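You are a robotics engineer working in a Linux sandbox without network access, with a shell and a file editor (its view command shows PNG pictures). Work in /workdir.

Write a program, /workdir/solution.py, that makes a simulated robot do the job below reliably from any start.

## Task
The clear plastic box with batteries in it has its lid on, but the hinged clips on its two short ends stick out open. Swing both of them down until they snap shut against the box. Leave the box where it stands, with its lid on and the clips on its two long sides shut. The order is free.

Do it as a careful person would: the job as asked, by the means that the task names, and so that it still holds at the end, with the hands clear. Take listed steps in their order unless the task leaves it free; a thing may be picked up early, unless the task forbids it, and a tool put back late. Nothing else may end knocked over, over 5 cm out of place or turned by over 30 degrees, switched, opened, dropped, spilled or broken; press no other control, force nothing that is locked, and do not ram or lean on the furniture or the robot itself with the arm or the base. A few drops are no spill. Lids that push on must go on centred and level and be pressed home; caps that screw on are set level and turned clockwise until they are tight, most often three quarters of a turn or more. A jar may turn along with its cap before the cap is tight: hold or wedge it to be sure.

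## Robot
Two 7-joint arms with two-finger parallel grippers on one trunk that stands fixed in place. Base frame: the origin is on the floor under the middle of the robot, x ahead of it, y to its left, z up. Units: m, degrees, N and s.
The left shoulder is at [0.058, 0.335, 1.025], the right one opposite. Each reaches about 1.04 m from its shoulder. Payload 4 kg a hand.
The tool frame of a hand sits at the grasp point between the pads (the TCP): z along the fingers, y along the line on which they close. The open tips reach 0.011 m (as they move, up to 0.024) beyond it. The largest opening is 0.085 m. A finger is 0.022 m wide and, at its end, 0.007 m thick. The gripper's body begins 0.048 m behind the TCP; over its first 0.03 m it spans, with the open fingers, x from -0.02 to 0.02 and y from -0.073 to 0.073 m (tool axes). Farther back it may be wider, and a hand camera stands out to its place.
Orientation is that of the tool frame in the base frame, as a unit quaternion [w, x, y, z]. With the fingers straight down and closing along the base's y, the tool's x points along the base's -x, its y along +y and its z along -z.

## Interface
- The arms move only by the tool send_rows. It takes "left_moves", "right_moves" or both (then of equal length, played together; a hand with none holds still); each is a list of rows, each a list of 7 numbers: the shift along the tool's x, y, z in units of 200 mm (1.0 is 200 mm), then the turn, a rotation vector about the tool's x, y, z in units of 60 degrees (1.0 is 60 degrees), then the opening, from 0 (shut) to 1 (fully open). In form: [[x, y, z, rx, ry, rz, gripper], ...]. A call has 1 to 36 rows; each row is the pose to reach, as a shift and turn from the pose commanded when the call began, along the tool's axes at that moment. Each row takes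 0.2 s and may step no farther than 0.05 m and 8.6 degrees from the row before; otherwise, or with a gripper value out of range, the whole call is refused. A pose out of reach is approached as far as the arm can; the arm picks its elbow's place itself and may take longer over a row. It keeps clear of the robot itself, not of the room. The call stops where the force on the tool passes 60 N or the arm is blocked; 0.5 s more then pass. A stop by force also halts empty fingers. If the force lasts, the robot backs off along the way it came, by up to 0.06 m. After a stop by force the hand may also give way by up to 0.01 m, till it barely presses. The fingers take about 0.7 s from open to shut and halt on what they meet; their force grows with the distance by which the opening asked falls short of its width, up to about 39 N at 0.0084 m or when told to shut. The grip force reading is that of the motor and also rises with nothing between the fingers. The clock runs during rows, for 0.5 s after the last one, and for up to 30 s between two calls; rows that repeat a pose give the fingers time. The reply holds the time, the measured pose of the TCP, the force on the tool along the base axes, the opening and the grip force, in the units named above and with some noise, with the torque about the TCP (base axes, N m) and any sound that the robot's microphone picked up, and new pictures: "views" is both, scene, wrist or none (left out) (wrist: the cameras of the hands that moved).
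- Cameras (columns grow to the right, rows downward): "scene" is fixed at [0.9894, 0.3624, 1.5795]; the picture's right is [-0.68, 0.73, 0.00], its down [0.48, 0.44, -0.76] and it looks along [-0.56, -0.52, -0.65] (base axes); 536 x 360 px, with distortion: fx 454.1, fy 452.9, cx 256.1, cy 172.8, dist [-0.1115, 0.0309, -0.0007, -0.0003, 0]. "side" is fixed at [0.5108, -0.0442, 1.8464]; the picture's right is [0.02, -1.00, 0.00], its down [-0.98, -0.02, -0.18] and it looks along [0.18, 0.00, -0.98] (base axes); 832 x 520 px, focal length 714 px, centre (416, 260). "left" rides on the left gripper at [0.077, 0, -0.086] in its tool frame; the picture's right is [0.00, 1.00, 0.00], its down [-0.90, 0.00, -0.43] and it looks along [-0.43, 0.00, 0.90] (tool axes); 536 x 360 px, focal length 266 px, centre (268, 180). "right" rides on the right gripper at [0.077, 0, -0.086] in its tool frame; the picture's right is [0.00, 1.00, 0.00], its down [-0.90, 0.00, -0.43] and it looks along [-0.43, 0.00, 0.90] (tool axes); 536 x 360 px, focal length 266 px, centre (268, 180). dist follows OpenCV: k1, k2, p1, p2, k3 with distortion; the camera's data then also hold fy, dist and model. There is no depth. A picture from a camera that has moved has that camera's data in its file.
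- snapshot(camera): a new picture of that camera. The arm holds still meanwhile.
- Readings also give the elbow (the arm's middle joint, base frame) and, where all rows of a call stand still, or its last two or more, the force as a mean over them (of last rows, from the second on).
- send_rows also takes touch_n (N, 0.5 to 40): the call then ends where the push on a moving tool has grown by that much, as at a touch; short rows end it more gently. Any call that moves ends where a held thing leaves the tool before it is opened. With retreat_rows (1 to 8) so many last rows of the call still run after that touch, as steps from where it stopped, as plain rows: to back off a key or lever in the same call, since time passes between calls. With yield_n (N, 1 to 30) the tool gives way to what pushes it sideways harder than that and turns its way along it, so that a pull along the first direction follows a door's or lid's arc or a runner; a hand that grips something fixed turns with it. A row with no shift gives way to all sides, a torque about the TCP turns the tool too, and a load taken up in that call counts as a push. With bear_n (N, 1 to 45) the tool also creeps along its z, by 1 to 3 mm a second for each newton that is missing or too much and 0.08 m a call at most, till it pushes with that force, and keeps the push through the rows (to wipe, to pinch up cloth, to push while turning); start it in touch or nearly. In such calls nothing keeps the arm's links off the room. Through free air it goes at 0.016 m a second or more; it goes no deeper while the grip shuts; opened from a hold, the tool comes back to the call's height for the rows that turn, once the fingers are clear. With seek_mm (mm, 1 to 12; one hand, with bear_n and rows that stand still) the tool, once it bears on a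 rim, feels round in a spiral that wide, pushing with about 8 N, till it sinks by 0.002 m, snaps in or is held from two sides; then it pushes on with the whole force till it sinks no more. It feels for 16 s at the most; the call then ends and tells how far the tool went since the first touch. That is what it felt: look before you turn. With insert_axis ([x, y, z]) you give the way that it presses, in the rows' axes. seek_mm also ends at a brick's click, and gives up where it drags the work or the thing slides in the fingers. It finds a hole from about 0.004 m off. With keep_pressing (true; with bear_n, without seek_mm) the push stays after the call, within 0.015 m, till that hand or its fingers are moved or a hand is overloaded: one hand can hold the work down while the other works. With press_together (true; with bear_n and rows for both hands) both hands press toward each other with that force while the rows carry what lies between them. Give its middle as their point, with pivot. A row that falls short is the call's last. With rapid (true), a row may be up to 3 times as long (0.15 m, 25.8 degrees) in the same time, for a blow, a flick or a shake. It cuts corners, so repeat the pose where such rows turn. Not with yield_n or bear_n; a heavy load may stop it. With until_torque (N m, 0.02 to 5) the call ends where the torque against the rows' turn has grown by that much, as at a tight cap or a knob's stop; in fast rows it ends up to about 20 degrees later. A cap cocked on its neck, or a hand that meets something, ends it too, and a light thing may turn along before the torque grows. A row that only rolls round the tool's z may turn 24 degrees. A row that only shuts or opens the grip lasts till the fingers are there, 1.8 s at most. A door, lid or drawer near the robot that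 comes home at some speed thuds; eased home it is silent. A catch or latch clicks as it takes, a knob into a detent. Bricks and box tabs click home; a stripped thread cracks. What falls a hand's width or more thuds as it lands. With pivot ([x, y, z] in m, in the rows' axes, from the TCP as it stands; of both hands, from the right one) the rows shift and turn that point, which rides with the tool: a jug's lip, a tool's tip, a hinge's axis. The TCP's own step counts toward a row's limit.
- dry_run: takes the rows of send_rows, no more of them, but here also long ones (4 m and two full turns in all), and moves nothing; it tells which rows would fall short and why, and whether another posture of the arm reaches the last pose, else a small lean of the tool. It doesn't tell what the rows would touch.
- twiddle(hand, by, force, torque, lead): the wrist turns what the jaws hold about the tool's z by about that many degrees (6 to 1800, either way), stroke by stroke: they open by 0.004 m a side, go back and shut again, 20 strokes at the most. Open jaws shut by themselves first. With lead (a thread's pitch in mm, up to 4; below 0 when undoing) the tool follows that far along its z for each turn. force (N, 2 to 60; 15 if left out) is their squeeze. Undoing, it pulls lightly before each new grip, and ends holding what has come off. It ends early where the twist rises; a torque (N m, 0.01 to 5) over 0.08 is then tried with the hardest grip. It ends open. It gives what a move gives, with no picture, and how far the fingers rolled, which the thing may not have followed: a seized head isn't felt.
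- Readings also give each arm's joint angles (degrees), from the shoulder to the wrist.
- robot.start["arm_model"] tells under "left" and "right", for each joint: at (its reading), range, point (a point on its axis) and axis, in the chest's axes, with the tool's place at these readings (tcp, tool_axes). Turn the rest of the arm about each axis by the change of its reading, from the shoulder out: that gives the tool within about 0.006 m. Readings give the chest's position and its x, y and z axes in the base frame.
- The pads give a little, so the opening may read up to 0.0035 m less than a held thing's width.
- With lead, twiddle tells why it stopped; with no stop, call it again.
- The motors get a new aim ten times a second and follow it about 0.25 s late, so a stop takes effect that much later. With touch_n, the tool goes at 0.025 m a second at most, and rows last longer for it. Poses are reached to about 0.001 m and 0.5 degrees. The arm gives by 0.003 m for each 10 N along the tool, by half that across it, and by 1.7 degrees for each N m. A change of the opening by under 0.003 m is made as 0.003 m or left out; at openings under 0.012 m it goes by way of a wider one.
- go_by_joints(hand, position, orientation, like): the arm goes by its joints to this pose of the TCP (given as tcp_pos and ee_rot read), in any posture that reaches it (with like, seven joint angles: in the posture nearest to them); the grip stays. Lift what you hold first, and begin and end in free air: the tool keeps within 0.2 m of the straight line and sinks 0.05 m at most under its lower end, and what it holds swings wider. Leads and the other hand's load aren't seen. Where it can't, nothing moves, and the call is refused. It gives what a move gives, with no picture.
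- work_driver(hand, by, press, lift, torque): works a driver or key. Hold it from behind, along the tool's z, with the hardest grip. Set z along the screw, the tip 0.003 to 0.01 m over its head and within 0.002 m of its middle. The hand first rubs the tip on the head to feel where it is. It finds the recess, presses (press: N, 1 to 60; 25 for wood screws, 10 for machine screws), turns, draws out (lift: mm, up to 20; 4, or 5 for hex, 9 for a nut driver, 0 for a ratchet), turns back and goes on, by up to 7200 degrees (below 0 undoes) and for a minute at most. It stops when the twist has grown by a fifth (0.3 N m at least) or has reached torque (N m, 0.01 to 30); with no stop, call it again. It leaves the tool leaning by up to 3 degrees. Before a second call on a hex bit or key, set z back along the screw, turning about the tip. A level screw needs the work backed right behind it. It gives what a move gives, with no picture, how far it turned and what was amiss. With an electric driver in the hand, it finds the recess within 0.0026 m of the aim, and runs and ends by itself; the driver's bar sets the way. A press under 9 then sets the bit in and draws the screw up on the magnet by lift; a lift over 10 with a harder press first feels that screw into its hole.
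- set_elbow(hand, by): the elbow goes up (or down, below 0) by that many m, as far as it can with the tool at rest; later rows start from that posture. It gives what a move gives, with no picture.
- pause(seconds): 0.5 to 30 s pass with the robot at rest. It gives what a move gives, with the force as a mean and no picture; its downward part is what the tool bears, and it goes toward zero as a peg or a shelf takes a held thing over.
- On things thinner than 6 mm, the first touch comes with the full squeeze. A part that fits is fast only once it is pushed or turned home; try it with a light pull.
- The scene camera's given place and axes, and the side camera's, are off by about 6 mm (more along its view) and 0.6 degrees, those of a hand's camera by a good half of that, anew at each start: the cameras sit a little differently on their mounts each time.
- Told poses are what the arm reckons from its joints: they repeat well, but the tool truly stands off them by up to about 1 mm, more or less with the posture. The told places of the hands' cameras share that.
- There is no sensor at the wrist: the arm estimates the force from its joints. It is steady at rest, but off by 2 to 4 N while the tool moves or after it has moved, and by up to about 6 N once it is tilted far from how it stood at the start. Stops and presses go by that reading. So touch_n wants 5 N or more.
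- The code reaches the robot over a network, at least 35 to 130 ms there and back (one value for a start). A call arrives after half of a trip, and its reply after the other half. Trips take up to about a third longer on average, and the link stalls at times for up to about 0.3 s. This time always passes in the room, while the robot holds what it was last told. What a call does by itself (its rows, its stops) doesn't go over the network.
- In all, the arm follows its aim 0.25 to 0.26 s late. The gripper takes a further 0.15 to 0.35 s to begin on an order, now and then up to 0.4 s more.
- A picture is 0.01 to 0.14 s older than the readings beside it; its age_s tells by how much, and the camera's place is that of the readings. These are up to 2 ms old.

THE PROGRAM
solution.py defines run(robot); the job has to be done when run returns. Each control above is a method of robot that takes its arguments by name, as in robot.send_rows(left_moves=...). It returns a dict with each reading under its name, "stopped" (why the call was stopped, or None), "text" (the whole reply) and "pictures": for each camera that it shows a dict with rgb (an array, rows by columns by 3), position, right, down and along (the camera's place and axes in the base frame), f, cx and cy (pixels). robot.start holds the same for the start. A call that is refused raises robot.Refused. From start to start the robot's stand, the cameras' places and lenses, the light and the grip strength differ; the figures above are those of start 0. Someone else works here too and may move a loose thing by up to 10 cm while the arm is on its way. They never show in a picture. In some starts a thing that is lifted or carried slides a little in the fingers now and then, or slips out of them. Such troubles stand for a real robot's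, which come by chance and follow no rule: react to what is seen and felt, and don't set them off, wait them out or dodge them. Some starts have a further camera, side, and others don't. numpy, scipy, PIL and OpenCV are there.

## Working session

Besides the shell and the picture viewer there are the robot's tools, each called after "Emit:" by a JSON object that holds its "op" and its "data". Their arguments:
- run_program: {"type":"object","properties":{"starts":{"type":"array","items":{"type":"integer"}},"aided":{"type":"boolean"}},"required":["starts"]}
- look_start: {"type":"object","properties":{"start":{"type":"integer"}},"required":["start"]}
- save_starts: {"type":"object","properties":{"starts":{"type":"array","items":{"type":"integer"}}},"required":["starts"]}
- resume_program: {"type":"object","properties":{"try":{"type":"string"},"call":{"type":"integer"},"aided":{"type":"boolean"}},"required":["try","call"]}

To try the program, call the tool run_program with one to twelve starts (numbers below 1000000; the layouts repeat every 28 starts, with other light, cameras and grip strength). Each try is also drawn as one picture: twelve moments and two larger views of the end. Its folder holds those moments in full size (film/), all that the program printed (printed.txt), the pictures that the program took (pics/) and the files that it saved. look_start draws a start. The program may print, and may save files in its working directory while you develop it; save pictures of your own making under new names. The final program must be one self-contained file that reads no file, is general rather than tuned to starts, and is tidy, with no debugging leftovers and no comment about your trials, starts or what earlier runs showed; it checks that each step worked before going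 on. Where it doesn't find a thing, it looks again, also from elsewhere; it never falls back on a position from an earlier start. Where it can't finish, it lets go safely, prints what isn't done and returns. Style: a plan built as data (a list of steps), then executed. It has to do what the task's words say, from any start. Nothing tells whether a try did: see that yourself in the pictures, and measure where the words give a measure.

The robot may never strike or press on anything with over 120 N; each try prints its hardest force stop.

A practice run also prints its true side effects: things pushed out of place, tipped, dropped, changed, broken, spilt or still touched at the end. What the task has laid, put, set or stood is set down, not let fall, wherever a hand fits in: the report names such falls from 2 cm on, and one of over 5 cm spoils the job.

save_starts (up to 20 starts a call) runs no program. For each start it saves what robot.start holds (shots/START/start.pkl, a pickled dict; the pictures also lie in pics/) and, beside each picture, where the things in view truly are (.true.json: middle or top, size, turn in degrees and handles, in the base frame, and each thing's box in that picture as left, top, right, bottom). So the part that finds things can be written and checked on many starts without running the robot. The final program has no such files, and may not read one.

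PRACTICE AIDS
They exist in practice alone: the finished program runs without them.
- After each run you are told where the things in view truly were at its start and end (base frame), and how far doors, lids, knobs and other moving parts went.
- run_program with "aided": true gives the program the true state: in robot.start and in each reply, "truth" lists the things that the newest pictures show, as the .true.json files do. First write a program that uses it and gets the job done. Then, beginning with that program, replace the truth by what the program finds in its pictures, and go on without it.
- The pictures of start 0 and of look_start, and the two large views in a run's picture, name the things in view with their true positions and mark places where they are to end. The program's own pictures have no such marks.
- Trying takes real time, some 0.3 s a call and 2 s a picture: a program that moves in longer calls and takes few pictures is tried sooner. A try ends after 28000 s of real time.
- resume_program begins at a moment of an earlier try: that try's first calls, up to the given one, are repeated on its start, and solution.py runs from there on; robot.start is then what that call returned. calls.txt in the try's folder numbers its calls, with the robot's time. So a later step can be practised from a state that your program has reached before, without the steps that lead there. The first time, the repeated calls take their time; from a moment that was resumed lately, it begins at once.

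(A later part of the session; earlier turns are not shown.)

```bash
cd /workdir; cat > tab.py <<'E'
import json,pickle,glob,sys
for s in sorted(int(x.split('/')[1]) for x in glob.glob('shots/*')):
    d=pickle.load(open(f'shots/{s}/start.pkl','rb'))
    T={}
    seen={}
    for f in glob.glob(f'shots/{s}/pics/*.true.json'):
        for t in json.load(open(f))['things']:
            T[t['name']]=t
            if t['name'].endswith('box'): seen[f.split('_')[-1][:-10]]=t['box']
    print(s,[c for c in ('scene','side') if c in d], d['left_tcp_pos'],d['right_tcp_pos'],d['chest position'], seen)
    for n,t in T.items():
        if n=='new battery':continue
        print('    ',n,{k:v for k,v in t.items() if k not in('name','box','moves','shut_open')})
E
python3 tab.py | head -150
```

```text
0 [] [0.422, 0.1822, 1.0998] [0.3384, -0.1659, 1.1977] [0.0, 0.0, 1.0248] {'side': [354, 147, 491, 233], 'scene': [116, 230, 222, 326], 'right': [284, 313, 381, 360], 'left': [138, 330, 167, 360]}
     new battery box left clip {'centre': [0.75, 0.046, 0.988], 'handles': [[0.75, 0.055, 0.988]], 'axis': [1.0, 0.0, 0.0], 'pivot': [0.75, 0.036, 0.989], 'now': 80.0}
     new battery box right clip {'centre': [0.75, -0.147, 0.988], 'handles': [[0.75, -0.155, 0.988]], 'axis': [-1.0, 0.0, 0.0], 'pivot': [0.75, -0.137, 0.989], 'now': 80.0}
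     new battery box front clip {'centre': [0.693, -0.05, 0.979], 'handles': [[0.691, -0.05, 0.971]], 'axis': [0.0, 1.0, 0.0], 'pivot': [0.693, -0.05, 0.989], 'now': -0.0}
     new battery box lid {'centre': [0.75, -0.05, 0.987], 'size': [0.171, 0.111, 0.008], 'yaw': -90.0, 'tilt': 0, 'foot_top_z': [0.983, 0.991]}
     new battery box {'centre': [0.75, -0.05, 0.961], 'size': [0.169, 0.109, 0.052], 'yaw': -90.0, 'tilt': 0, 'foot_top_z': [0.935, 0.987]}
1 [] [0.342, 0.1562, 1.1826] [0.3574, -0.1173, 1.1537] [-0.0, -0.0001, 1.0249] {}
     new battery box left clip {'centre': [0.75, 0.146, 0.988], 'handles': [[0.75, 0.155, 0.988]], 'axis': [1.0, 0.0, 0.0], 'pivot': [0.75, 0.136, 0.989], 'now': 80.0}
     new battery box right clip {'centre': [0.75, -0.047, 0.988], 'handles': [[0.75, -0.055, 0.988]], 'axis': [-1.0, 0.0, 0.0], 'pivot': [0.75, -0.037, 0.989], 'now': 80.0}
     new battery box front clip {'centre': [0.693, 0.05, 0.979], 'handles': [[0.691, 0.05, 0.971]], 'axis': [0.0, 1.0, 0.0], 'pivot': [0.694, 0.05, 0.989], 'now': -0.0}
2 [] [0.3542, 0.1274, 1.1851] [0.4282, -0.1682, 1.0995] [0.0, 0.0001, 1.0247] {'side': [505, 239, 600, 386], 'scene': [202, 266, 324, 347], 'right': [331, 332, 420, 360], 'left': [142, 316, 243, 360]}
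     new battery box left clip {'centre': [0.75, 0.096, 0.988], 'handles': [[0.75, 0.105, 0.988]], 'axis': [1.0, 0.0, 0.0], 'pivot': [0.75, 0.086, 0.989], 'now': 80.0}
     new battery box right clip {'centre': [0.75, -0.097, 0.988], 'handles': [[0.75, -0.105, 0.988]], 'axis': [-1.0, 0.0, 0.0], 'pivot': [0.75, -0.087, 0.989], 'now': 80.0}
     new battery box front clip {'centre': [0.693, 0.0, 0.979], 'handles': [[0.691, 0.0, 0.971]], 'axis': [0.0, 1.0, 0.0], 'pivot': [0.693, 0.0, 0.989], 'now': -0.0}
     new battery box lid {'centre': [0.75, 0.0, 0.987], 'size': [0.171, 0.111, 0.008], 'yaw': -90.0, 'tilt': 0, 'foot_top_z': [0.983, 0.991]}
     new battery box {'centre': [0.75, 0.0, 0.961], 'size': [0.169, 0.109, 0.052], 'yaw': -90.0, 'tilt': 0, 'foot_top_z': [0.935, 0.987]}
     new battery box back clip {'centre': [0.807, 0.0, 0.979], 'handles': [[0.809, 0.0, 0.971]], 'axis': [0.0, -1.0, 0.0], 'pivot': [0.806, 0.0, 0.989], 'now': -0.0}
3 [] [0.3592, 0.1119, 1.1739] [0.3466, -0.1457, 1.177] [0.0002, 0.0, 1.025] {}
     new battery box left clip {'centre': [0.75, 0.046, 0.988], 'handles': [[0.75, 0.055, 0.988]], 'axis': [1.0, 0.0, 0.0], 'pivot': [0.75, 0.036, 0.989], 'now': 80.0}
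     new battery box right clip {'centre': [0.75, -0.147, 0.988], 'handles': [[0.75, -0.155, 0.988]], 'axis': [-1.0, 0.0, 0.0], 'pivot': [0.75, -0.137, 0.989], 'now': 80.0}
     new battery box front clip {'centre': [0.693, -0.05, 0.979], 'handles': [[0.691, -0.05, 0.971]], 'axis': [0.0, 1.0, 0.0], 'pivot': [0.693, -0.05, 0.989], 'now': -0.0}
4 [] [0.3891, 0.2446, 1.1557] [0.4451, -0.1148, 1.1219] [0.0, -0.0001, 1.0249] {'side': [392, 349, 532, 465], 'scene': [92, 205, 175, 302], 'right': [325, 303, 402, 360], 'left': [136, 312, 202, 360]}
     new battery box left clip {'centre': [0.75, 0.146, 0.988], 'handles': [[0.75, 0.155, 0.988]], 'axis': [1.0, 0.0, 0.0], 'pivot': [0.75, 0.136, 0.989], 'now': 80.0}
     new battery box right clip {'centre': [0.75, -0.047, 0.988], 'handles': [[0.75, -0.055, 0.988]], 'axis': [-1.0, 0.0, 0.0], 'pivot': [0.75, -0.037, 0.989], 'now': 80.0}
     new battery box front clip {'centre': [0.693, 0.05, 0.979], 'handles': [[0.691, 0.05, 0.971]], 'axis': [0.0, 1.0, 0.0], 'pivot': [0.694, 0.05, 0.989], 'now': -0.0}
     new battery box lid {'centre': [0.75, 0.05, 0.987], 'size': [0.171, 0.111, 0.008], 'yaw': -90.0, 'tilt': 0, 'foot_top_z': [0.983, 0.991]}
     new battery box {'centre': [0.75, 0.05, 0.961], 'size': [0.169, 0.109, 0.052], 'yaw': -90.0, 'tilt': 0, 'foot_top_z': [0.935, 0.987]}
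     new battery box back clip {'centre': [0.807, 0.05, 0.979], 'handles': [[0.809, 0.05, 0.971]], 'axis': [0.0, -1.0, 0.0], 'pivot': [0.807, 0.05, 0.989], 'now': -0.0}
5 [] [0.346, 0.1473, 1.1609] [0.3578, -0.1175, 1.1448] [-0.0, -0.0, 1.0248] {}
     new battery box left clip {'centre': [0.75, 0.096, 0.988], 'handles': [[0.75, 0.105, 0.988]], 'axis': [1.0, 0.0, 0.0], 'pivot': [0.75, 0.087, 0.989], 'now': 80.0}
     new battery box right clip {'centre': [0.75, -0.096, 0.988], 'handles': [[0.75, -0.105, 0.988]], 'axis': [-1.0, 0.0, 0.0], 'pivot': [0.75, -0.086, 0.989], 'now': 80.0}
     new battery box front clip {'centre': [0.693, 0.0, 0.979], 'handles': [[0.691, 0.0, 0.971]], 'axis': [0.0, 1.0, 0.0], 'pivot': [0.693, 0.0, 0.989], 'now': -0.0}
     new battery box lid {'centre': [0.75, 0.0, 0.987], 'size': [0.171, 0.111, 0.008], 'yaw': -90.0, 'tilt': 0, 'foot_top_z': [0.983, 0.991]}
6 [] [0.4403, 0.1316, 1.128] [0.3962, -0.2335, 1.1346] [0.0, 0.0001, 1.0249] {'side': [218, 176, 360, 324], 'scene': [214, 247, 330, 325], 'right': [332, 321, 407, 360], 'left': [137, 304, 202, 360]}
     new battery box left clip {'centre': [0.75, 0.046, 0.988], 'handles': [[0.75, 0.055, 0.988]], 'axis': [1.0, 0.0, 0.0], 'pivot': [0.75, 0.037, 0.989], 'now': 80.0}
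     new battery box right clip {'centre': [0.75, -0.146, 0.988], 'handles': [[0.75, -0.155, 0.988]], 'axis': [-1.0, 0.0, 0.0], 'pivot': [0.75, -0.136, 0.989], 'now': 80.0}
     new battery box front clip {'centre': [0.693, -0.05, 0.979], 'handles': [[0.691, -0.05, 0.971]], 'axis': [0.0, 1.0, 0.0], 'pivot': [0.693, -0.05, 0.989], 'now': -0.0}
     new battery box lid {'centre': [0.75, -0.05, 0.987], 'size': [0.171, 0.111, 0.008], 'yaw': -90.0, 'tilt': 0, 'foot_top_z': [0.983, 0.991]}
     new battery box {'centre': [0.75, -0.05, 0.961], 'size': [0.169, 0.109, 0.052], 'yaw': -90.0, 'tilt': 0, 'foot_top_z': [0.935, 0.987]}
     new battery box back clip {'centre': [0.807, -0.05, 0.979], 'handles': [[0.809, -0.05, 0.971]], 'axis': [0.0, -1.0, 0.0], 'pivot': [0.806, -0.05, 0.989], 'now': -0.0}
7 [] [0.3461, 0.1479, 1.1713] [0.3455, -0.1504, 1.1655] [0.0, 0.0001, 1.0248] {}
     new battery box left clip {'centre': [0.75, 0.146, 0.988], 'handles': [[0.75, 0.155, 0.988]], 'axis': [1.0, 0.0, 0.0], 'pivot': [0.75, 0.137, 0.989], 'now': 80.0}
     new battery box right clip {'centre': [0.75, -0.046, 0.988], 'handles': [[0.75, -0.055, 0.988]], 'axis': [-1.0, 0.0, 0.0], 'pivot': [0.75, -0.036, 0.989], 'now': 80.0}
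     new battery box front clip {'centre': [0.693, 0.05, 0.979], 'handles': [[0.691, 0.05, 0.971]], 'axis': [0.0, 1.0, 0.0], 'pivot': [0.693, 0.05, 0.989], 'now': -0.0}
8 [] [0.3496, 0.1389, 1.1697] [0.3564, -0.1218, 1.1522] [-0.0001, 0.0001, 1.0248] {}
     new battery box left clip {'centre': [0.75, 0.096, 0.988], 'handles': [[0.75, 0.105, 0.988]], 'axis': [1.0, 0.0, 0.0], 'pivot': [0.75, 0.086, 0.989], 'now': 80.0}
     new battery box right clip {'centre': [0.75, -0.097, 0.988], 'handles': [[0.75, -0.105, 0.988]], 'axis': [-1.0, 0.0, 0.0], 'pivot': [0.75, -0.087, 0.989], 'now': 80.0}
     new battery box front clip {'centre': [0.693, 0.0, 0.979], 'handles': [[0.691, 0.0, 0.971]], 'axis': [0.0, 1.0, 0.0], 'pivot': [0.693, 0.0, 0.989], 'now': -0.0}
     new battery box lid {'centre': [0.75, 0.0, 0.987], 'size': [0.171, 0.111, 0.008], 'yaw': -90.0, 'tilt': 0, 'foot_top_z': [0.983, 0.991]}
9 [] [0.3619, 0.1016, 1.1539] [0.3333, -0.1746, 1.1871] [0.0, -0.0001, 1.0247] {}
     new battery box left clip {'centre': [0.75, 0.046, 0.988], 'handles': [[0.75, 0.055, 0.988]], 'axis': [1.0, 0.0, 0.0], 'pivot': [0.75, 0.036, 0.989], 'now': 80.0}
     new battery box right clip {'centre': [0.75, -0.147, 0.988], 'handles': [[0.75, -0.155, 0.988]], 'axis': [-1.0, 0.0, 0.0], 'pivot': [0.75, -0.137, 0.989], 'now': 80.0}
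     new battery box front clip {'centre': [0.693, -0.05, 0.979], 'handles': [[0.691, -0.05, 0.971]], 'axis': [0.0, 1.0, 0.0], 'pivot': [0.693, -0.05, 0.989], 'now': -0.0}
     new battery box lid {'centre': [0.75, -0.05, 0.987], 'size': [0.171, 0.111, 0.008], 'yaw': -90.0, 'tilt': 0, 'foot_top_z': [0.983, 0.991]}
10 [] [0.3459, 0.1493, 1.1682] [0.4441, -0.1194, 1.0986] [-0.0001, -0.0002, 1.0248] {'side': [349, 344, 495, 439], 'scene': [226, 242, 357, 335], 'right': [329, 320, 393, 360], 'left': [157, 325, 260, 360]}
     new battery box left clip {'centre': [0.75, 0.146, 0.988], 'handles': [[0.75, 0.155, 0.988]], 'axis': [1.0, 0.0, 0.0], 'pivot': [0.75, 0.136, 0.989], 'now': 80.0}
     new battery box right clip {'centre': [0.75, -0.047, 0.988], 'handles': [[0.75, -0.055, 0.988]], 'axis': [-1.0, 0.0, 0.0], 'pivot': [0.75, -0.037, 0.989], 'now': 80.0}
     new battery box front clip {'centre': [0.693, 0.05, 0.979], 'handles': [[0.691, 0.05, 0.971]], 'axis': [0.0, 1.0, 0.0], 'pivot': [0.694, 0.05, 0.989], 'now': -0.0}
     new battery box lid {'centre': [0.75, 0.05, 0.987], 'size': [0.171, 0.111, 0.008], 'yaw': -90.0, 'tilt': 0, 'foot_top_z': [0.983, 0.991]}
     new battery box {'centre': [0.75, 0.05, 0.961], 'size': [0.169, 0.109, 0.052], 'yaw': -90.0, 'tilt': 0, 'foot_top_z': [0.935, 0.987]}
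     new battery box back clip {'centre': [0.807, 0.05, 0.979], 'handles': [[0.809, 0.05, 0.971]], 'axis': [0.0, -1.0, 0.0], 'pivot': [0.807, 0.05, 0.989], 'now': -0.0}
11 [] [0.4375, 0.1397, 1.1376] [0.4355, -0.1477, 1.1413] [-0.0, -0.0001, 1.0249] {'side': [254, 287, 400, 458], 'scene': [301, 197, 395, 298], 'right': [312, 303, 408, 360], 'left': [146, 301, 232, 360]}
     new battery box left clip {'centre': [0.75, 0.096, 0.988], 'handles': [[0.75, 0.105, 0.988]], 'axis': [1.0, 0.0, 0.0], 'pivot': [0.75, 0.086, 0.989], 'now': 80.0}
     new battery box right clip {'centre': [0.75, -0.097, 0.988], 'handles': [[0.75, -0.105, 0.988]], 'axis': [-1.0, 0.0, 0.0], 'pivot': [0.75, -0.087, 0.989], 'now': 80.0}
     new battery box front clip {'centre': [0.693, 0.0, 0.979], 'handles': [[0.691, 0.0, 0.971]], 'axis': [0.0, 1.0, 0.0], 'pivot': [0.693, 0.0, 0.989], 'now': -0.0}
     new battery box lid {'centre': [0.75, 0.0, 0.987], 'size': [0.171, 0.111, 0.008], 'yaw': -90.0, 'tilt': 0, 'foot_top_z': [0.983, 0.991]}
     new battery box {'centre': [0.75, 0.0, 0.961], 'size': [0.169, 0.109, 0.052], 'yaw': -90.0, 'tilt': 0, 'foot_top_z': [0.935, 0.987]}
     new battery box back clip {'centre': [0.807, 0.0, 0.979], 'handles': [[0.809, 0.0, 0.971]], 'axis': [0.0, -1.0, 0.0], 'pivot': [0.806, 0.0, 0.989], 'now': -0.0}
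12 [] [0.3573, 0.1184, 1.1941] [0.35, -0.1374, 1.1948] [0.0, -0.0001, 1.025] {}
     new battery box left clip {'centre': [0.75, 0.046, 0.988], 'handles': [[0.75, 0.055, 0.988]], 'axis': [1.0, 0.0, 0.0], 'pivot': [0.75, 0.036, 0.989], 'now': 80.0}
     new battery box right clip {'centre': [0.75, -0.147, 0.988], 'handles': [[0.75, -0.155, 0.988]], 'axis': [-1.0, 0.0, 0.0], 'pivot': [0.75, -0.137, 0.989], 'now': 80.0}
     new battery box front clip {'centre': [0.693, -0.05, 0.979], 'handles': [[0.691, -0.05, 0.971]], 'axis': [0.0, 1.0, 0.0], 'pivot': [0.693, -0.05, 0.989], 'now': -0.0}
13 [] [0.4236, 0.1775, 1.1421] [0.4424, -0.1254, 1.0994] [-0.0002, 0.0001, 1.0247] {'side': [321, 368, 486, 487], 'scene': [312, 199, 382, 284], 'right': [332, 318, 388, 360], 'left': [131, 306, 239, 360]}
     new battery box left clip {'centre': [0.75, 0.146, 0.988], 'handles': [[0.75, 0.155, 0.988]], 'axis': [1.0, 0.0, 0.0], 'pivot': [0.75, 0.136, 0.989], 'now': 80.0}
     new battery box right clip {'centre': [0.75, -0.047, 0.988], 'handles': [[0.75, -0.055, 0.988]], 'axis': [-1.0, 0.0, 0.0], 'pivot': [0.75, -0.037, 0.989], 'now': 80.0}
     new battery box front clip {'centre': [0.693, 0.05, 0.979], 'handles': [[0.691, 0.05, 0.971]], 'axis': [0.0, 1.0, 0.0], 'pivot': [0.694, 0.05, 0.989], 'now': -0.0}
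     new battery box lid {'centre': [0.75, 0.05, 0.987], 'size': [0.171, 0.111, 0.008], 'yaw': -90.0, 'tilt': 0, 'foot_top_z': [0.983, 0.991]}
     new battery box {'centre': [0.75, 0.05, 0.961], 'size': [0.169, 0.109, 0.052], 'yaw': -90.0, 'tilt': 0, 'foot_top_z': [0.935, 0.987]}
     new battery box back clip {'centre': [0.807, 0.05, 0.979], 'handles': [[0.809, 0.05, 0.971]], 'axis': [0.0, -1.0, 0.0], 'pivot': [0.807, 0.05, 0.989], 'now': -0.0}
14 [] [0.3547, 0.1257, 1.1549] [0.433, -0.1547, 1.1285] [-0.0001, -0.0001, 1.0247] {'side': [492, 250, 593, 399], 'scene': [116, 216, 238, 322], 'right': [319, 312, 416, 360], 'left': [142, 326, 245, 360]}
     new battery box left clip {'centre': [0.75, 0.096, 0.988], 'handles': [[0.75, 0.105, 0.988]], 'axis': [1.0, 0.0, 0.0], 'pivot': [0.75, 0.086, 0.989], 'now': 80.0}
     new battery box right clip {'centre': [0.75, -0.097, 0.988], 'handles': [[0.75, -0.105, 0.988]], 'axis': [-1.0, 0.0, 0.0], 'pivot': [0.75, -0.087, 0.989], 'now': 80.0}
     new battery box front clip {'centre': [0.693, 0.0, 0.979], 'handles': [[0.691, 0.0, 0.971]], 'axis': [0.0, 1.0, 0.0], 'pivot': [0.693, 0.0, 0.989], 'now': -0.0}
     new battery box lid {'centre': [0.75, 0.0, 0.987], 'size': [0.171, 0.111, 0.008], 'yaw': -90.0, 'tilt': 0, 'foot_top_z': [0.983, 0.991]}
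     new battery box {'centre': [0.75, 0.0, 0.961], 'size': [0.169, 0.109, 0.052], 'yaw': -90.0, 'tilt': 0, 'foot_top_z': [0.935, 0.987]}
     new battery box back clip {'centre': [0.807, 0.0, 0.979], 'handles': [[0.809, 0.0, 0.971]], 'axis': [0.0, -1.0, 0.0], 'pivot': [0.806, 0.0, 0.989], 'now': -0.0}
15 [] [0.3487, 0.1413, 1.1945] [0.4267, -0.1723, 1.0989] [-0.0, 0.0002, 1.0249] {'side': [274, 211, 411, 350], 'scene': [210, 264, 320, 342], 'right': [301, 329, 409, 360], 'left': [133, 307, 210, 360]}
     new battery box left clip {'centre': [0.75, 0.046, 0.988], 'handles': [[0.75, 0.055, 0.988]], 'axis': [1.0, 0.0, 0.0], 'pivot': [0.75, 0.037, 0.989], 'now': 80.0}
     new battery box right clip {'centre': [0.75, -0.146, 0.988], 'handles': [[0.75, -0.155, 0.988]], 'axis': [-1.0, 0.0, 0.0], 'pivot': [0.75, -0.136, 0.989], 'now': 80.0}
     new battery box front clip {'centre': [0.693, -0.05, 0.979], 'handles': [[0.691, -0.05, 0.971]], 'axis': [0.0, 1.0, 0.0], 'pivot': [0.693, -0.05, 0.989], 'now': -0.0}
     new battery box lid {'centre': [0.75, -0.05, 0.987], 'size': [0.171, 0.111, 0.008], 'yaw': -90.0, 'tilt': 0, 'foot_top_z': [0.983, 0.991]}
     new battery box {'centre': [0.75, -0.05, 0.961], 'size': [0.169, 0.109, 0.052], 'yaw': -90.0, 'tilt': 0, 'foot_top_z': [0.935, 0.987]}
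     new battery box back clip {'centre': [0.807, -0.05, 0.979], 'handles': [[0.809, -0.05, 0.971]], 'axis': [0.0, -1.0, 0.0], 'pivot': [0.806, -0.05, 0.989], 'now': -0.0}
16 [] [0.4075, 0.2127, 1.1693] [0.3597, -0.1098, 1.1872] [0.0001, 0.0001, 1.0246] {'side': [366, 142, 517, 264], 'scene': [108, 210, 189, 308], 'right': [310, 307, 403, 360], 'left': [153, 295, 224, 359]}
     new battery box left clip {'centre': [0.75, 0.146, 0.988], 'handles': [[0.75, 0.155, 0.988]], 'axis': [1.0, 0.0, 0.0], 'pivot': [0.75, 0.136, 0.989], 'now': 80.0}
     new battery box right clip {'centre': [0.75, -0.047, 0.988], 'handles': [[0.75, -0.055, 0.988]], 'axis': [-1.0, 0.0, 0.0], 'pivot': [0.75, -0.037, 0.989], 'now': 80.0}
     new battery box front clip {'centre': [0.693, 0.05, 0.979], 'handles': [[0.691, 0.05, 0.971]], 'axis': [0.0, 1.0, 0.0], 'pivot': [0.694, 0.05, 0.989], 'now': -0.0}
     new battery box lid {'centre': [0.75, 0.05, 0.987], 'size': [0.171, 0.111, 0.008], 'yaw': -90.0, 'tilt': 0, 'foot_top_z': [0.983, 0.991]}
     new battery box {'centre': [0.75, 0.05, 0.961], 'size': [0.169, 0.109, 0.052], 'yaw': -90.0, 'tilt': 0, 'foot_top_z': [0.935, 0.987]}
17 [] [0.3587, 0.1134, 1.2009] [0.4226, -0.1801, 1.1456] [-0.0001, -0.0001, 1.0248] {'side': [419, 317, 556, 467], 'scene': [103, 199, 192, 303], 'right': [330, 299, 389, 360], 'left': [154, 305, 253, 360]}
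     new battery box left clip {'centre': [0.75, 0.096, 0.988], 'handles': [[0.75, 0.105, 0.988]], 'axis': [1.0, 0.0, 0.0], 'pivot': [0.75, 0.086, 0.989], 'now': 80.0}
     new battery box right clip {'centre': [0.75, -0.097, 0.988], 'handles': [[0.75, -0.105, 0.988]], 'axis': [-1.0, 0.0, 0.0], 'pivot': [0.75, -0.087, 0.989], 'now': 80.0}
     new battery box front clip {'centre': [0.693, 0.0, 0.979], 'handles': [[0.691, 0.0, 0.971]], 'axis': [0.0, 1.0, 0.0], 'pivot': [0.693, 0.0, 0.989], 'now': -0.0}
     new battery box lid {'centre': [0.75, 0.0, 0.987], 'size': [0.171, 0.111, 0.008], 'yaw': -90.0, 'tilt': 0, 'foot_top_z': [0.983, 0.991]}
     new battery box {'centre': [0.75, 0.0, 0.961], 'size': [0.169, 0.109, 0.052], 'yaw': -90.0, 'tilt': 0, 'foot_top_z': [0.935, 0.987]}
18 [] [0.438, 0.1395, 1.0991] [0.4093, -0.2089, 1.1] [0.0001, -0.0, 1.0249] {'side': [302, 206, 453, 325], 'scene': [157, 230, 275, 319], 'right': [320, 338, 378, 360], 'left': [145, 323, 195, 360]}
     new battery box left clip {'centre': [0.75, 0.046, 0.988], 'handles': [[0.75, 0.055, 0.988]], 'axis': [1.0, 0.0, 0.0], 'pivot': [0.75, 0.036, 0.989], 'now': 80.0}
     new battery box right clip {'centre': [0.75, -0.147, 0.988], 'handles': [[0.75, -0.155, 0.988]], 'axis': [-1.0, 0.0, 0.0], 'pivot': [0.75, -0.137, 0.989], 'now': 80.0}
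     new battery box front clip {'centre': [0.693, -0.05, 0.979], 'handles': [[0.691, -0.05, 0.971]], 'axis': [0.0, 1.0, 0.0], 'pivot': [0.693, -0.05, 0.989], 'now': -0.0}
     new battery box lid {'centre': [0.75, -0.05, 0.987], 'size': [0.171, 0.111, 0.008], 'yaw': -90.0, 'tilt': 0, 'foot_top_z': [0.983, 0.991]}
     new battery box {'centre': [0.75, -0.05, 0.961], 'size': [0.169, 0.109, 0.052], 'yaw': -90.0, 'tilt': 0, 'foot_top_z': [0.935, 0.987]}
     new battery box back clip {'centre': [0.807, -0.05, 0.979], 'handles': [[0.809, -0.05, 0.971]], 'axis': [0.0, -1.0, 0.0], 'pivot': [0.806, -0.05, 0.989], 'now': -0.0}
19 [] [0.4142, 0.2001, 1.1562] [0.3488, -0.1408, 1.1864] [0.0, -0.0, 1.0247] {'side': [436, 352, 602, 500], 'scene': [117, 211, 198, 313], 'right': [326, 313, 395, 360], 'left': [143, 300, 230, 360]}
     new battery box left clip {'centre': [0.75, 0.146, 0.988], 'handles': [[0.75, 0.155, 0.988]], 'axis': [1.0, 0.0, 0.0], 'pivot': [0.75, 0.136, 0.989], 'now': 80.0}
     new battery box right clip {'centre': [0.75, -0.047, 0.988], 'handles': [[0.75, -0.055, 0.988]], 'axis': [-1.0, 0.0, 0.0], 'pivot': [0.75, -0.037, 0.989], 'now': 80.0}
     new battery box front clip {'centre': [0.693, 0.05, 0.979], 'handles': [[0.691, 0.05, 0.971]], 'axis': [0.0, 1.0, 0.0], 'pivot': [0.694, 0.05, 0.989], 'now': -0.0}
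     new battery box lid {'centre': [0.75, 0.05, 0.987], 'size': [0.171, 0.111, 0.008], 'yaw': -90.0, 'tilt': 0, 'foot_top_z': [0.983, 0.991]}
     new battery box {'centre': [0.75, 0.05, 0.961], 'size': [0.169, 0.109, 0.052], 'yaw': -90.0, 'tilt': 0, 'foot_top_z': [0.935, 0.987]}
20 [] [0.3316, 0.1771, 1.2121] [0.3359, -0.1693, 1.1746] [-0.0, 0.0, 1.0248] {}
     new battery box left clip {'centre': [0.75, 0.096, 0.988], 'handles': [[0.75, 0.105, 0.988]], 'axis': [1.0, 0.0, 0.0], 'pivot': [0.75, 0.086, 0.989], 'now': 80.0}
     new battery box right clip {'centre': [0.75, -0.097, 0.988], 'handles': [[0.75, -0.105, 0.988]], 'axis': [-1.0, 0.0, 0.0], 'pivot': [0.75, -0.087, 0.989], 'now': 80.0}
     new battery box front clip {'centre': [0.693, 0.0, 0.979], 'handles': [[0.691, 0.0, 0.971]], 'axis': [0.0, 1.0, 0.0], 'pivot': [0.693, 0.0, 0.989], 'now': -0.0}
21 [] [0.4103, 0.2075, 1.1213] [0.4352, -0.1477, 1.1321] [0.0001, 0.0002, 1.0248] {'side': [473, 269, 583, 427], 'scene': [108, 215, 219, 316], 'right': [308, 305, 380, 360], 'left': [132, 322, 187, 360]}
     new battery box left clip {'centre': [0.75, 0.096, 0.988], 'handles': [[0.75, 0.105, 0.988]], 'axis': [1.0, 0.0, 0.0], 'pivot': [0.75, 0.086, 0.989], 'now': 80.0}
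     new battery box right clip {'centre': [0.75, -0.097, 0.988], 'handles': [[0.75, -0.105, 0.988]], 'axis': [-1.0, 0.0, 0.0], 'pivot': [0.75, -0.087, 0.989], 'now': 80.0}
     new battery box front clip {'centre': [0.693, 0.0, 0.979], 'handles': [[0.691, 0.0, 0.971]], 'axis': [0.0, 1.0, 0.0], 'pivot': [0.693, 0.0, 0.989], 'now': -0.0}
     new battery box lid {'centre': [0.75, 0.0, 0.987], 'size': [0.171, 0.111, 0.008], 'yaw': -90.0, 'tilt': 0, 'foot_top_z': [0.983, 0.991]}
     new battery box {'centre': [0.75, 0.0, 0.961], 'size': [0.169, 0.109, 0.052], 'yaw': -90.0, 'tilt': 0, 'foot_top_z': [0.935, 0.987]}
     new battery box back clip {'centre': [0.807, 0.0, 0.979], 'handles': [[0.809, 0.0, 0.971]], 'axis': [0.0, -1.0, 0.0], 'pivot': [0.806, 0.0, 0.989], 'now': -0.0}
22 [] [0.3315, 0.1779, 1.1977] [0.3557, -0.1214, 1.1559] [0.0001, -0.0001, 1.0247] {}
     new battery box left clip {'centre': [0.75, 0.096, 0.988], 'handles': [[0.75, 0.105, 0.988]], 'axis': [1.0, 0.0, 0.0], 'pivot': [0.75, 0.086, 0.989], 'now': 80.0}
     new battery box right clip {'centre': [0.75, -0.097, 0.988], 'handles': [[0.75, -0.105, 0.988]], 'axis': [-1.0, 0.0, 0.0], 'pivot': [0.75, -0.087, 0.989], 'now': 80.0}
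     new battery box front clip {'centre': [0.693, 0.0, 0.979], 'handles': [[0.691, 0.0, 0.971]], 'axis': [0.0, 1.0, 0.0], 'pivot': [0.693, 0.0, 0.989], 'now': -0.0}
     new battery box lid {'centre': [0.75, 0.0, 0.987], 'size': [0.171, 0.111, 0.008], 'yaw': -90.0, 'tilt': 0, 'foot_top_z': [0.983, 0.991]}
23 [] [0.3415, 0.1577, 1.1648] [0.4171, -0.1925, 1.1621] [0.0, -0.0001, 1.0248] {'side': [428, 176, 567, 323], 'scene': [102, 221, 213, 326], 'right': [337, 302, 416, 360], 'left': [151, 324, 223, 360]}
     new battery box left clip {'centre': [0.75, 0.096, 0.988], 'handles': [[0.75, 0.105, 0.988]], 'axis': [1.0, 0.0, 0.0], 'pivot': [0.75, 0.086, 0.989], 'now': 80.0}
     new battery box right clip {'centre': [0.75, -0.097, 0.988], 'handles': [[0.75, -0.105, 0.988]], 'axis': [-1.0, 0.0, 0.0], 'pivot': [0.75, -0.087, 0.989], 'now': 80.0}
     new battery box front clip {'centre': [0.693, 0.0, 0.979], 'handles': [[0.691, 0.0, 0.971]], 'axis': [0.0, 1.0, 0.0], 'pivot': [0.693, 0.0, 0.989], 'now': -0.0}
     new battery box lid {'centre': [0.75, 0.0, 0.987], 'size': [0.171, 0.111, 0.008], 'yaw': -90.0, 'tilt': 0, 'foot_top_z': [0.983, 0.991]}
     new battery box {'centre': [0.75, 0.0, 0.961], 'size': [0.169, 0.109, 0.052], 'yaw': -90.0, 'tilt': 0, 'foot_top_z': [0.935, 0.987]}
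24 [] [0.3565, 0.1201, 1.1772] [0.435, -0.1478, 1.1233] [0.0002, 0.0001, 1.0247] {'side': [358, 233, 493, 320], 'scene': [162, 235, 282, 328], 'right': [313, 312, 409, 360], 'left': [143, 314, 245, 360]}
     new battery box left clip {'centre': [0.75, 0.096, 0.988], 'handles': [[0.75, 0.105, 0.988]], 'axis': [1.0, 0.0, 0.0], 'pivot': [0.75, 0.086, 0.989], 'now': 80.0}
     new battery box right clip {'centre': [0.75, -0.097, 0.988], 'handles': [[0.75, -0.105, 0.988]], 'axis': [-1.0, 0.0, 0.0], 'pivot': [0.75, -0.087, 0.989], 'now': 80.0}
     new battery box front clip {'centre': [0.693, 0.0, 0.979], 'handles': [[0.691, 0.0, 0.971]], 'axis': [0.0, 1.0, 0.0], 'pivot': [0.693, 0.0, 0.989], 'now': -0.0}
     new battery box lid {'centre': [0.75, 0.0, 0.987], 'size': [0.171, 0.111, 0.008], 'yaw': -90.0, 'tilt': 0, 'foot_top_z': [0.983, 0.991]}
     new battery box {'centre': [0.75, 0.0, 0.961], 'size': [0.169, 0.109, 0.052], 'yaw': -90.0, 'tilt': 0, 'foot_top_z': [0.935, 0.987]}
     new battery box back clip {'centre': [0.807, 0.0, 0.979], 'handles': [[0.809, 0.0, 0.971]], 'axis': [0.0, -1.0, 0.0], 'pivot': [0.806, 0.0, 0.989], 'now': -0.0}
25 [] [0.3303, 0.1801, 1.2222] [0.35, -0.1376, 1.1987] [-0.0001, -0.0, 1.0246] {}
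     new battery box left clip {'centre': [0.75, 0.096, 0.988], 'handles': [[0.75, 0.105, 0.988]], 'axis': [1.0, 0.0, 0.0], 'pivot': [0.75, 0.087, 0.989], 'now': 80.0}
     new battery box right clip {'centre': [0.75, -0.096, 0.988], 'handles': [[0.75, -0.105, 0.988]], 'axis': [-1.0, 0.0, 0.0], 'pivot': [0.75, -0.086, 0.989], 'now': 80.0}Traceback (most recent call last):
  File "/workdir/tab.py", line 10, in <module>
    print(s,[c for c in ('scene','side') if c in d], d['left_tcp_pos'],d['right_tcp_pos'],d['chest position'], seen)
    ~~~~~^^^^^^^^^^^^^^^^^^^^^^^^^^^^^^^^^^^^^^^^^^^^^^^^^^^^^^^^^^^^^^^^^^^^^^^^^^^^^^^^^^^^^^^^^^^^^^^^^^^^^^^^^^^
BrokenPipeError: [Errno 32] Broken pipe
```

```bash
cd /workdir; cat > mont.py <<'E'
import pickle,sys,numpy as np,cv2
def load(s): return pickle.load(open(f'shots/{s}/start.pkl','rb'))
def mont(ims,cols,name):
    h=max(i.shape[0] for i in ims); w=max(i.shape[1] for i in ims)
    rows=(len(ims)+cols-1)//cols
    M=np.zeros((rows*h,cols*w,3),np.uint8)
    for k,i in enumerate(ims):
        M[k//cols*h:k//cols*h+i.shape[0],k%cols*w:k%cols*w+i.shape[1]]=i
    cv2.imwrite(name,M[:,:,::-1])
if __name__=='__main__':
    cam=sys.argv[1]; a,b=int(sys.argv[2]),int(sys.argv[3])
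    ims=[]
    for s in range(a,b):
        d=load(s)['pictures']
        if cam not in d: continue
        i=d[cam]['rgb'].copy()
        if cam=='side': i=cv2.resize(i,None,fx=.64,fy=.64,interpolation=cv2.INTER_AREA)
        cv2.putText(i,str(s),(5,25),0,.9,(255,255,0),2); ims.append(i)
    mont(ims,3,f'pics/m_{cam}_{a}.png')
E
python3 mont.py scene 0 12; python3 mont.py side 0 12;python3 -c "
from mont import *
for s in range(40):
    d=load(s)['pictures']; print(s,list(d),[ (c,d[c]['position'].round(2).tolist(),d[c]['along'].round(2).tolist(),d[c]['f'],d[c]['rgb'].shape[:2]) for c in ('scene','side') if c in d])
"
```

```text
0 ['scene', 'right', 'left', 'side'] [('scene', [0.99, 0.36, 1.58], [-0.56, -0.52, -0.65], 454.1, (360, 536)), ('side', [0.51, -0.04, 1.85], [0.18, 0.0, -0.98], 714.3, (520, 832))]
1 ['scene', 'right', 'left', 'side'] [('scene', [0.62, -0.55, 1.55], [-0.11, 0.79, -0.6], 454.1, (360, 536)), ('side', [0.65, 0.1, 1.82], [-0.06, -0.14, -0.99], 677.7, (520, 832))]
2 ['scene', 'right', 'left', 'side'] [('scene', [1.12, -0.06, 1.53], [-0.76, 0.09, -0.64], 454.1, (360, 536)), ('side', [0.59, -0.12, 1.82], [-0.01, 0.2, -0.98], 714.3, (520, 832))]
3 ['scene', 'right', 'left', 'side'] [('scene', [0.94, 0.21, 1.67], [-0.5, -0.34, -0.8], 428.2, (360, 536)), ('side', [0.78, -0.37, 2.09], [-0.22, 0.31, -0.92], 714.3, (520, 832))]
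4 ['scene', 'right', 'left', 'side'] [('scene', [0.77, 0.61, 1.5], [-0.31, -0.75, -0.59], 454.1, (360, 536)), ('side', [0.68, 0.01, 1.81], [-0.16, 0.06, -0.99], 612.5, (520, 832))]
5 ['scene', 'right', 'left', 'side'] [('scene', [0.56, -0.43, 1.67], [0.02, 0.63, -0.78], 454.1, (360, 536)), ('side', [0.44, 0.25, 1.78], [0.28, -0.36, -0.89], 714.3, (520, 832))]
6 ['scene', 'right', 'left', 'side'] [('scene', [1.05, -0.11, 1.62], [-0.63, 0.07, -0.77], 454.1, (360, 536)), ('side', [0.49, 0.09, 1.79], [0.15, -0.25, -0.96], 714.3, (520, 832))]
7 ['scene', 'right', 'left', 'side'] [('scene', [0.97, 0.47, 1.48], [-0.55, -0.6, -0.58], 454.1, (360, 536)), ('side', [0.62, -0.11, 1.83], [-0.03, 0.24, -0.97], 714.3, (520, 832))]
8 ['scene', 'right', 'left', 'side'] [('scene', [0.97, 0.41, 1.51], [-0.55, -0.56, -0.63], 454.1, (360, 536)), ('side', [0.56, -0.1, 1.81], [0.01, 0.17, -0.99], 714.3, (520, 832))]
9 ['scene', 'right', 'left', 'side'] [('scene', [0.84, -0.46, 1.61], [-0.38, 0.55, -0.74], 454.1, (360, 536)), ('side', [0.54, 0.07, 1.82], [0.02, -0.2, -0.98], 714.3, (520, 832))]
10 ['scene', 'right', 'left', 'side'] [('scene', [1.15, -0.16, 1.46], [-0.78, 0.3, -0.55], 454.1, (360, 536)), ('side', [0.66, 0.03, 1.82], [-0.07, 0.0, -1.0], 714.3, (520, 832))]
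11 ['scene', 'right', 'left', 'side'] [('scene', [0.84, -0.5, 1.5], [-0.36, 0.7, -0.62], 454.1, (360, 536)), ('side', [0.75, 0.21, 1.73], [-0.19, -0.33, -0.92], 714.3, (520, 832))]
12 ['scene', 'right', 'left', 'side'] [('scene', [1.13, -0.15, 1.52], [-0.76, 0.19, -0.63], 441.5, (360, 536)), ('side', [0.37, 0.01, 1.81], [0.38, -0.08, -0.92], 714.3, (520, 832))]
13 ['scene', 'right', 'left', 'side'] [('scene', [0.64, -0.52, 1.52], [-0.07, 0.81, -0.59], 454.1, (360, 536)), ('side', [0.82, 0.07, 1.76], [-0.31, -0.04, -0.95], 714.3, (520, 832))]
14 ['scene', 'right', 'left', 'side'] [('scene', [1.02, 0.38, 1.48], [-0.6, -0.53, -0.6], 454.1, (360, 536)), ('side', [0.61, -0.19, 1.8], [-0.03, 0.28, -0.96], 714.3, (520, 832))]
15 ['scene', 'right', 'left', 'side'] [('scene', [1.04, -0.11, 1.63], [-0.65, 0.12, -0.75], 420.0, (360, 536)), ('side', [0.46, 0.21, 1.79], [0.25, -0.37, -0.89], 714.3, (520, 832))]
16 ['scene', 'right', 'left', 'side'] [('scene', [0.77, 0.58, 1.53], [-0.29, -0.73, -0.62], 454.1, (360, 536)), ('side', [0.5, -0.02, 1.82], [0.19, 0.09, -0.98], 714.3, (520, 832))]
17 ['scene', 'right', 'left', 'side'] [('scene', [0.78, 0.46, 1.58], [-0.3, -0.63, -0.71], 454.1, (360, 536)), ('side', [0.71, -0.1, 1.81], [-0.16, 0.2, -0.97], 656.3, (520, 832))]
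18 ['scene', 'right', 'left', 'side'] [('scene', [1.01, 0.11, 1.63], [-0.56, -0.21, -0.8], 454.1, (360, 536)), ('side', [0.34, 0.1, 1.74], [0.45, -0.22, -0.87], 714.3, (520, 832))]
19 ['scene', 'right', 'left', 'side'] [('scene', [0.75, 0.52, 1.6], [-0.25, -0.67, -0.7], 454.1, (360, 536)), ('side', [0.77, -0.09, 1.78], [-0.29, 0.16, -0.94], 702.8, (520, 832))]
20 ['scene', 'right', 'left', 'side'] [('scene', [0.71, -0.49, 1.63], [-0.25, 0.66, -0.7], 454.1, (360, 536)), ('side', [0.37, 0.06, 1.82], [0.37, -0.1, -0.92], 714.3, (520, 832))]
21 ['scene', 'right', 'left', 'side'] [('scene', [0.98, 0.45, 1.49], [-0.56, -0.58, -0.59], 454.1, (360, 536)), ('side', [0.64, -0.12, 1.79], [-0.04, 0.24, -0.97], 714.3, (520, 832))]
22 ['scene', 'right', 'left', 'side'] [('scene', [1.16, -0.0, 1.48], [-0.82, 0.0, -0.57], 454.1, (360, 536)), ('side', [0.69, 0.17, 1.81], [-0.11, -0.27, -0.96], 714.3, (520, 832))]
23 ['scene', 'right', 'left', 'side'] [('scene', [0.94, 0.45, 1.49], [-0.52, -0.6, -0.6], 454.1, (360, 536)), ('side', [0.53, -0.14, 1.82], [0.15, 0.22, -0.96], 714.3, (520, 832))]
24 ['scene', 'right', 'left', 'side'] [('scene', [1.0, 0.15, 1.63], [-0.57, -0.22, -0.79], 454.1, (360, 536)), ('side', [0.27, -0.01, 1.76], [0.53, 0.02, -0.84], 714.3, (520, 832))]
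25 ['scene', 'right', 'left', 'side'] [('scene', [1.07, -0.34, 1.46], [-0.7, 0.48, -0.53], 425.5, (360, 536)), ('side', [0.6, 0.24, 1.81], [-0.04, -0.36, -0.93], 714.3, (520, 832))]
26 ['scene', 'right', 'left', 'side'] [('scene', [0.81, 0.49, 1.58], [-0.38, -0.64, -0.67], 454.1, (360, 536)), ('side', [0.77, -0.07, 1.79], [-0.33, 0.09, -0.94], 614.4, (520, 832))]
27 ['scene', 'right', 'left', 'side'] [('scene', [1.12, -0.17, 1.51], [-0.73, 0.25, -0.64], 454.1, (360, 536)), ('side', [0.5, 0.06, 1.8], [0.21, -0.1, -0.97], 714.3, (520, 832))]
28 ['scene', 'right', 'left', 'side'] [('scene', [0.7, -0.58, 1.51], [-0.19, 0.76, -0.62], 454.1, (360, 536)), ('side', [0.66, -0.01, 1.8], [-0.1, -0.02, -0.99], 714.3, (520, 832))]
29 ['scene', 'right', 'left', 'side'] [('scene', [0.69, 0.53, 1.6], [-0.19, -0.66, -0.73], 454.1, (360, 536)), ('side', [0.7, -0.09, 1.81], [-0.13, 0.23, -0.96], 714.3, (520, 832))]
30 ['scene', 'right', 'left', 'side'] [('scene', [0.92, 0.3, 1.63], [-0.46, -0.4, -0.79], 454.1, (360, 536)), ('side', [0.64, -0.24, 1.78], [-0.07, 0.36, -0.93], 714.3, (520, 832))]
31 ['scene', 'right', 'left', 'side'] [('scene', [0.97, 0.11, 1.67], [-0.55, -0.23, -0.8], 413.3, (360, 536)), ('side', [0.41, -0.05, 1.81], [0.34, 0.02, -0.94], 714.3, (520, 832))]
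32 ['scene', 'right', 'left', 'side'] [('scene', [1.03, -0.39, 1.5], [-0.62, 0.56, -0.55], 454.1, (360, 536)), ('side', [0.42, -0.15, 1.83], [0.19, 0.34, -0.92], 714.3, (520, 832))]
33 ['scene', 'right', 'left', 'side'] [('scene', [0.84, -0.42, 1.59], [-0.39, 0.58, -0.71], 446.3, (360, 536)), ('side', [0.97, 0.03, 2.09], [-0.39, -0.02, -0.92], 714.3, (520, 832))]
34 ['scene', 'right', 'left', 'side'] [('scene', [0.7, -0.42, 1.67], [-0.16, 0.54, -0.82], 454.1, (360, 536)), ('side', [0.67, 0.19, 1.79], [-0.06, -0.33, -0.94], 714.3, (520, 832))]
35 ['scene', 'right', 'left', 'side'] [('scene', [0.55, 0.63, 1.49], [0.0, -0.84, -0.54], 454.1, (360, 536)), ('side', [0.67, -0.15, 1.82], [-0.1, 0.32, -0.94], 714.3, (520, 832))]
36 ['scene', 'right', 'left', 'side'] [('scene', [0.52, 0.49, 1.63], [0.04, -0.71, -0.71], 454.1, (360, 536)), ('side', [0.76, -0.1, 1.78], [-0.27, 0.22, -0.94], 583.9, (520, 832))]
37 ['scene', 'right', 'left', 'side'] [('scene', [1.02, -0.4, 1.52], [-0.62, 0.48, -0.62], 437.7, (360, 536)), ('side', [0.62, -0.06, 1.83], [-0.1, -0.01, -1.0], 527.9, (520, 832))]
38 ['scene', 'right', 'left', 'side'] [('scene', [0.74, -0.51, 1.56], [-0.22, 0.75, -0.63], 454.1, (360, 536)), ('side', [0.91, 0.19, 2.11], [-0.28, -0.16, -0.95], 714.3, (520, 832))]
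39 ['scene', 'right', 'left', 'side'] [('scene', [0.89, 0.26, 1.69], [-0.44, -0.34, -0.83], 444.3, (360, 536)), ('side', [0.45, -0.14, 1.82], [0.18, 0.28, -0.94], 714.3, (520, 832))]
```

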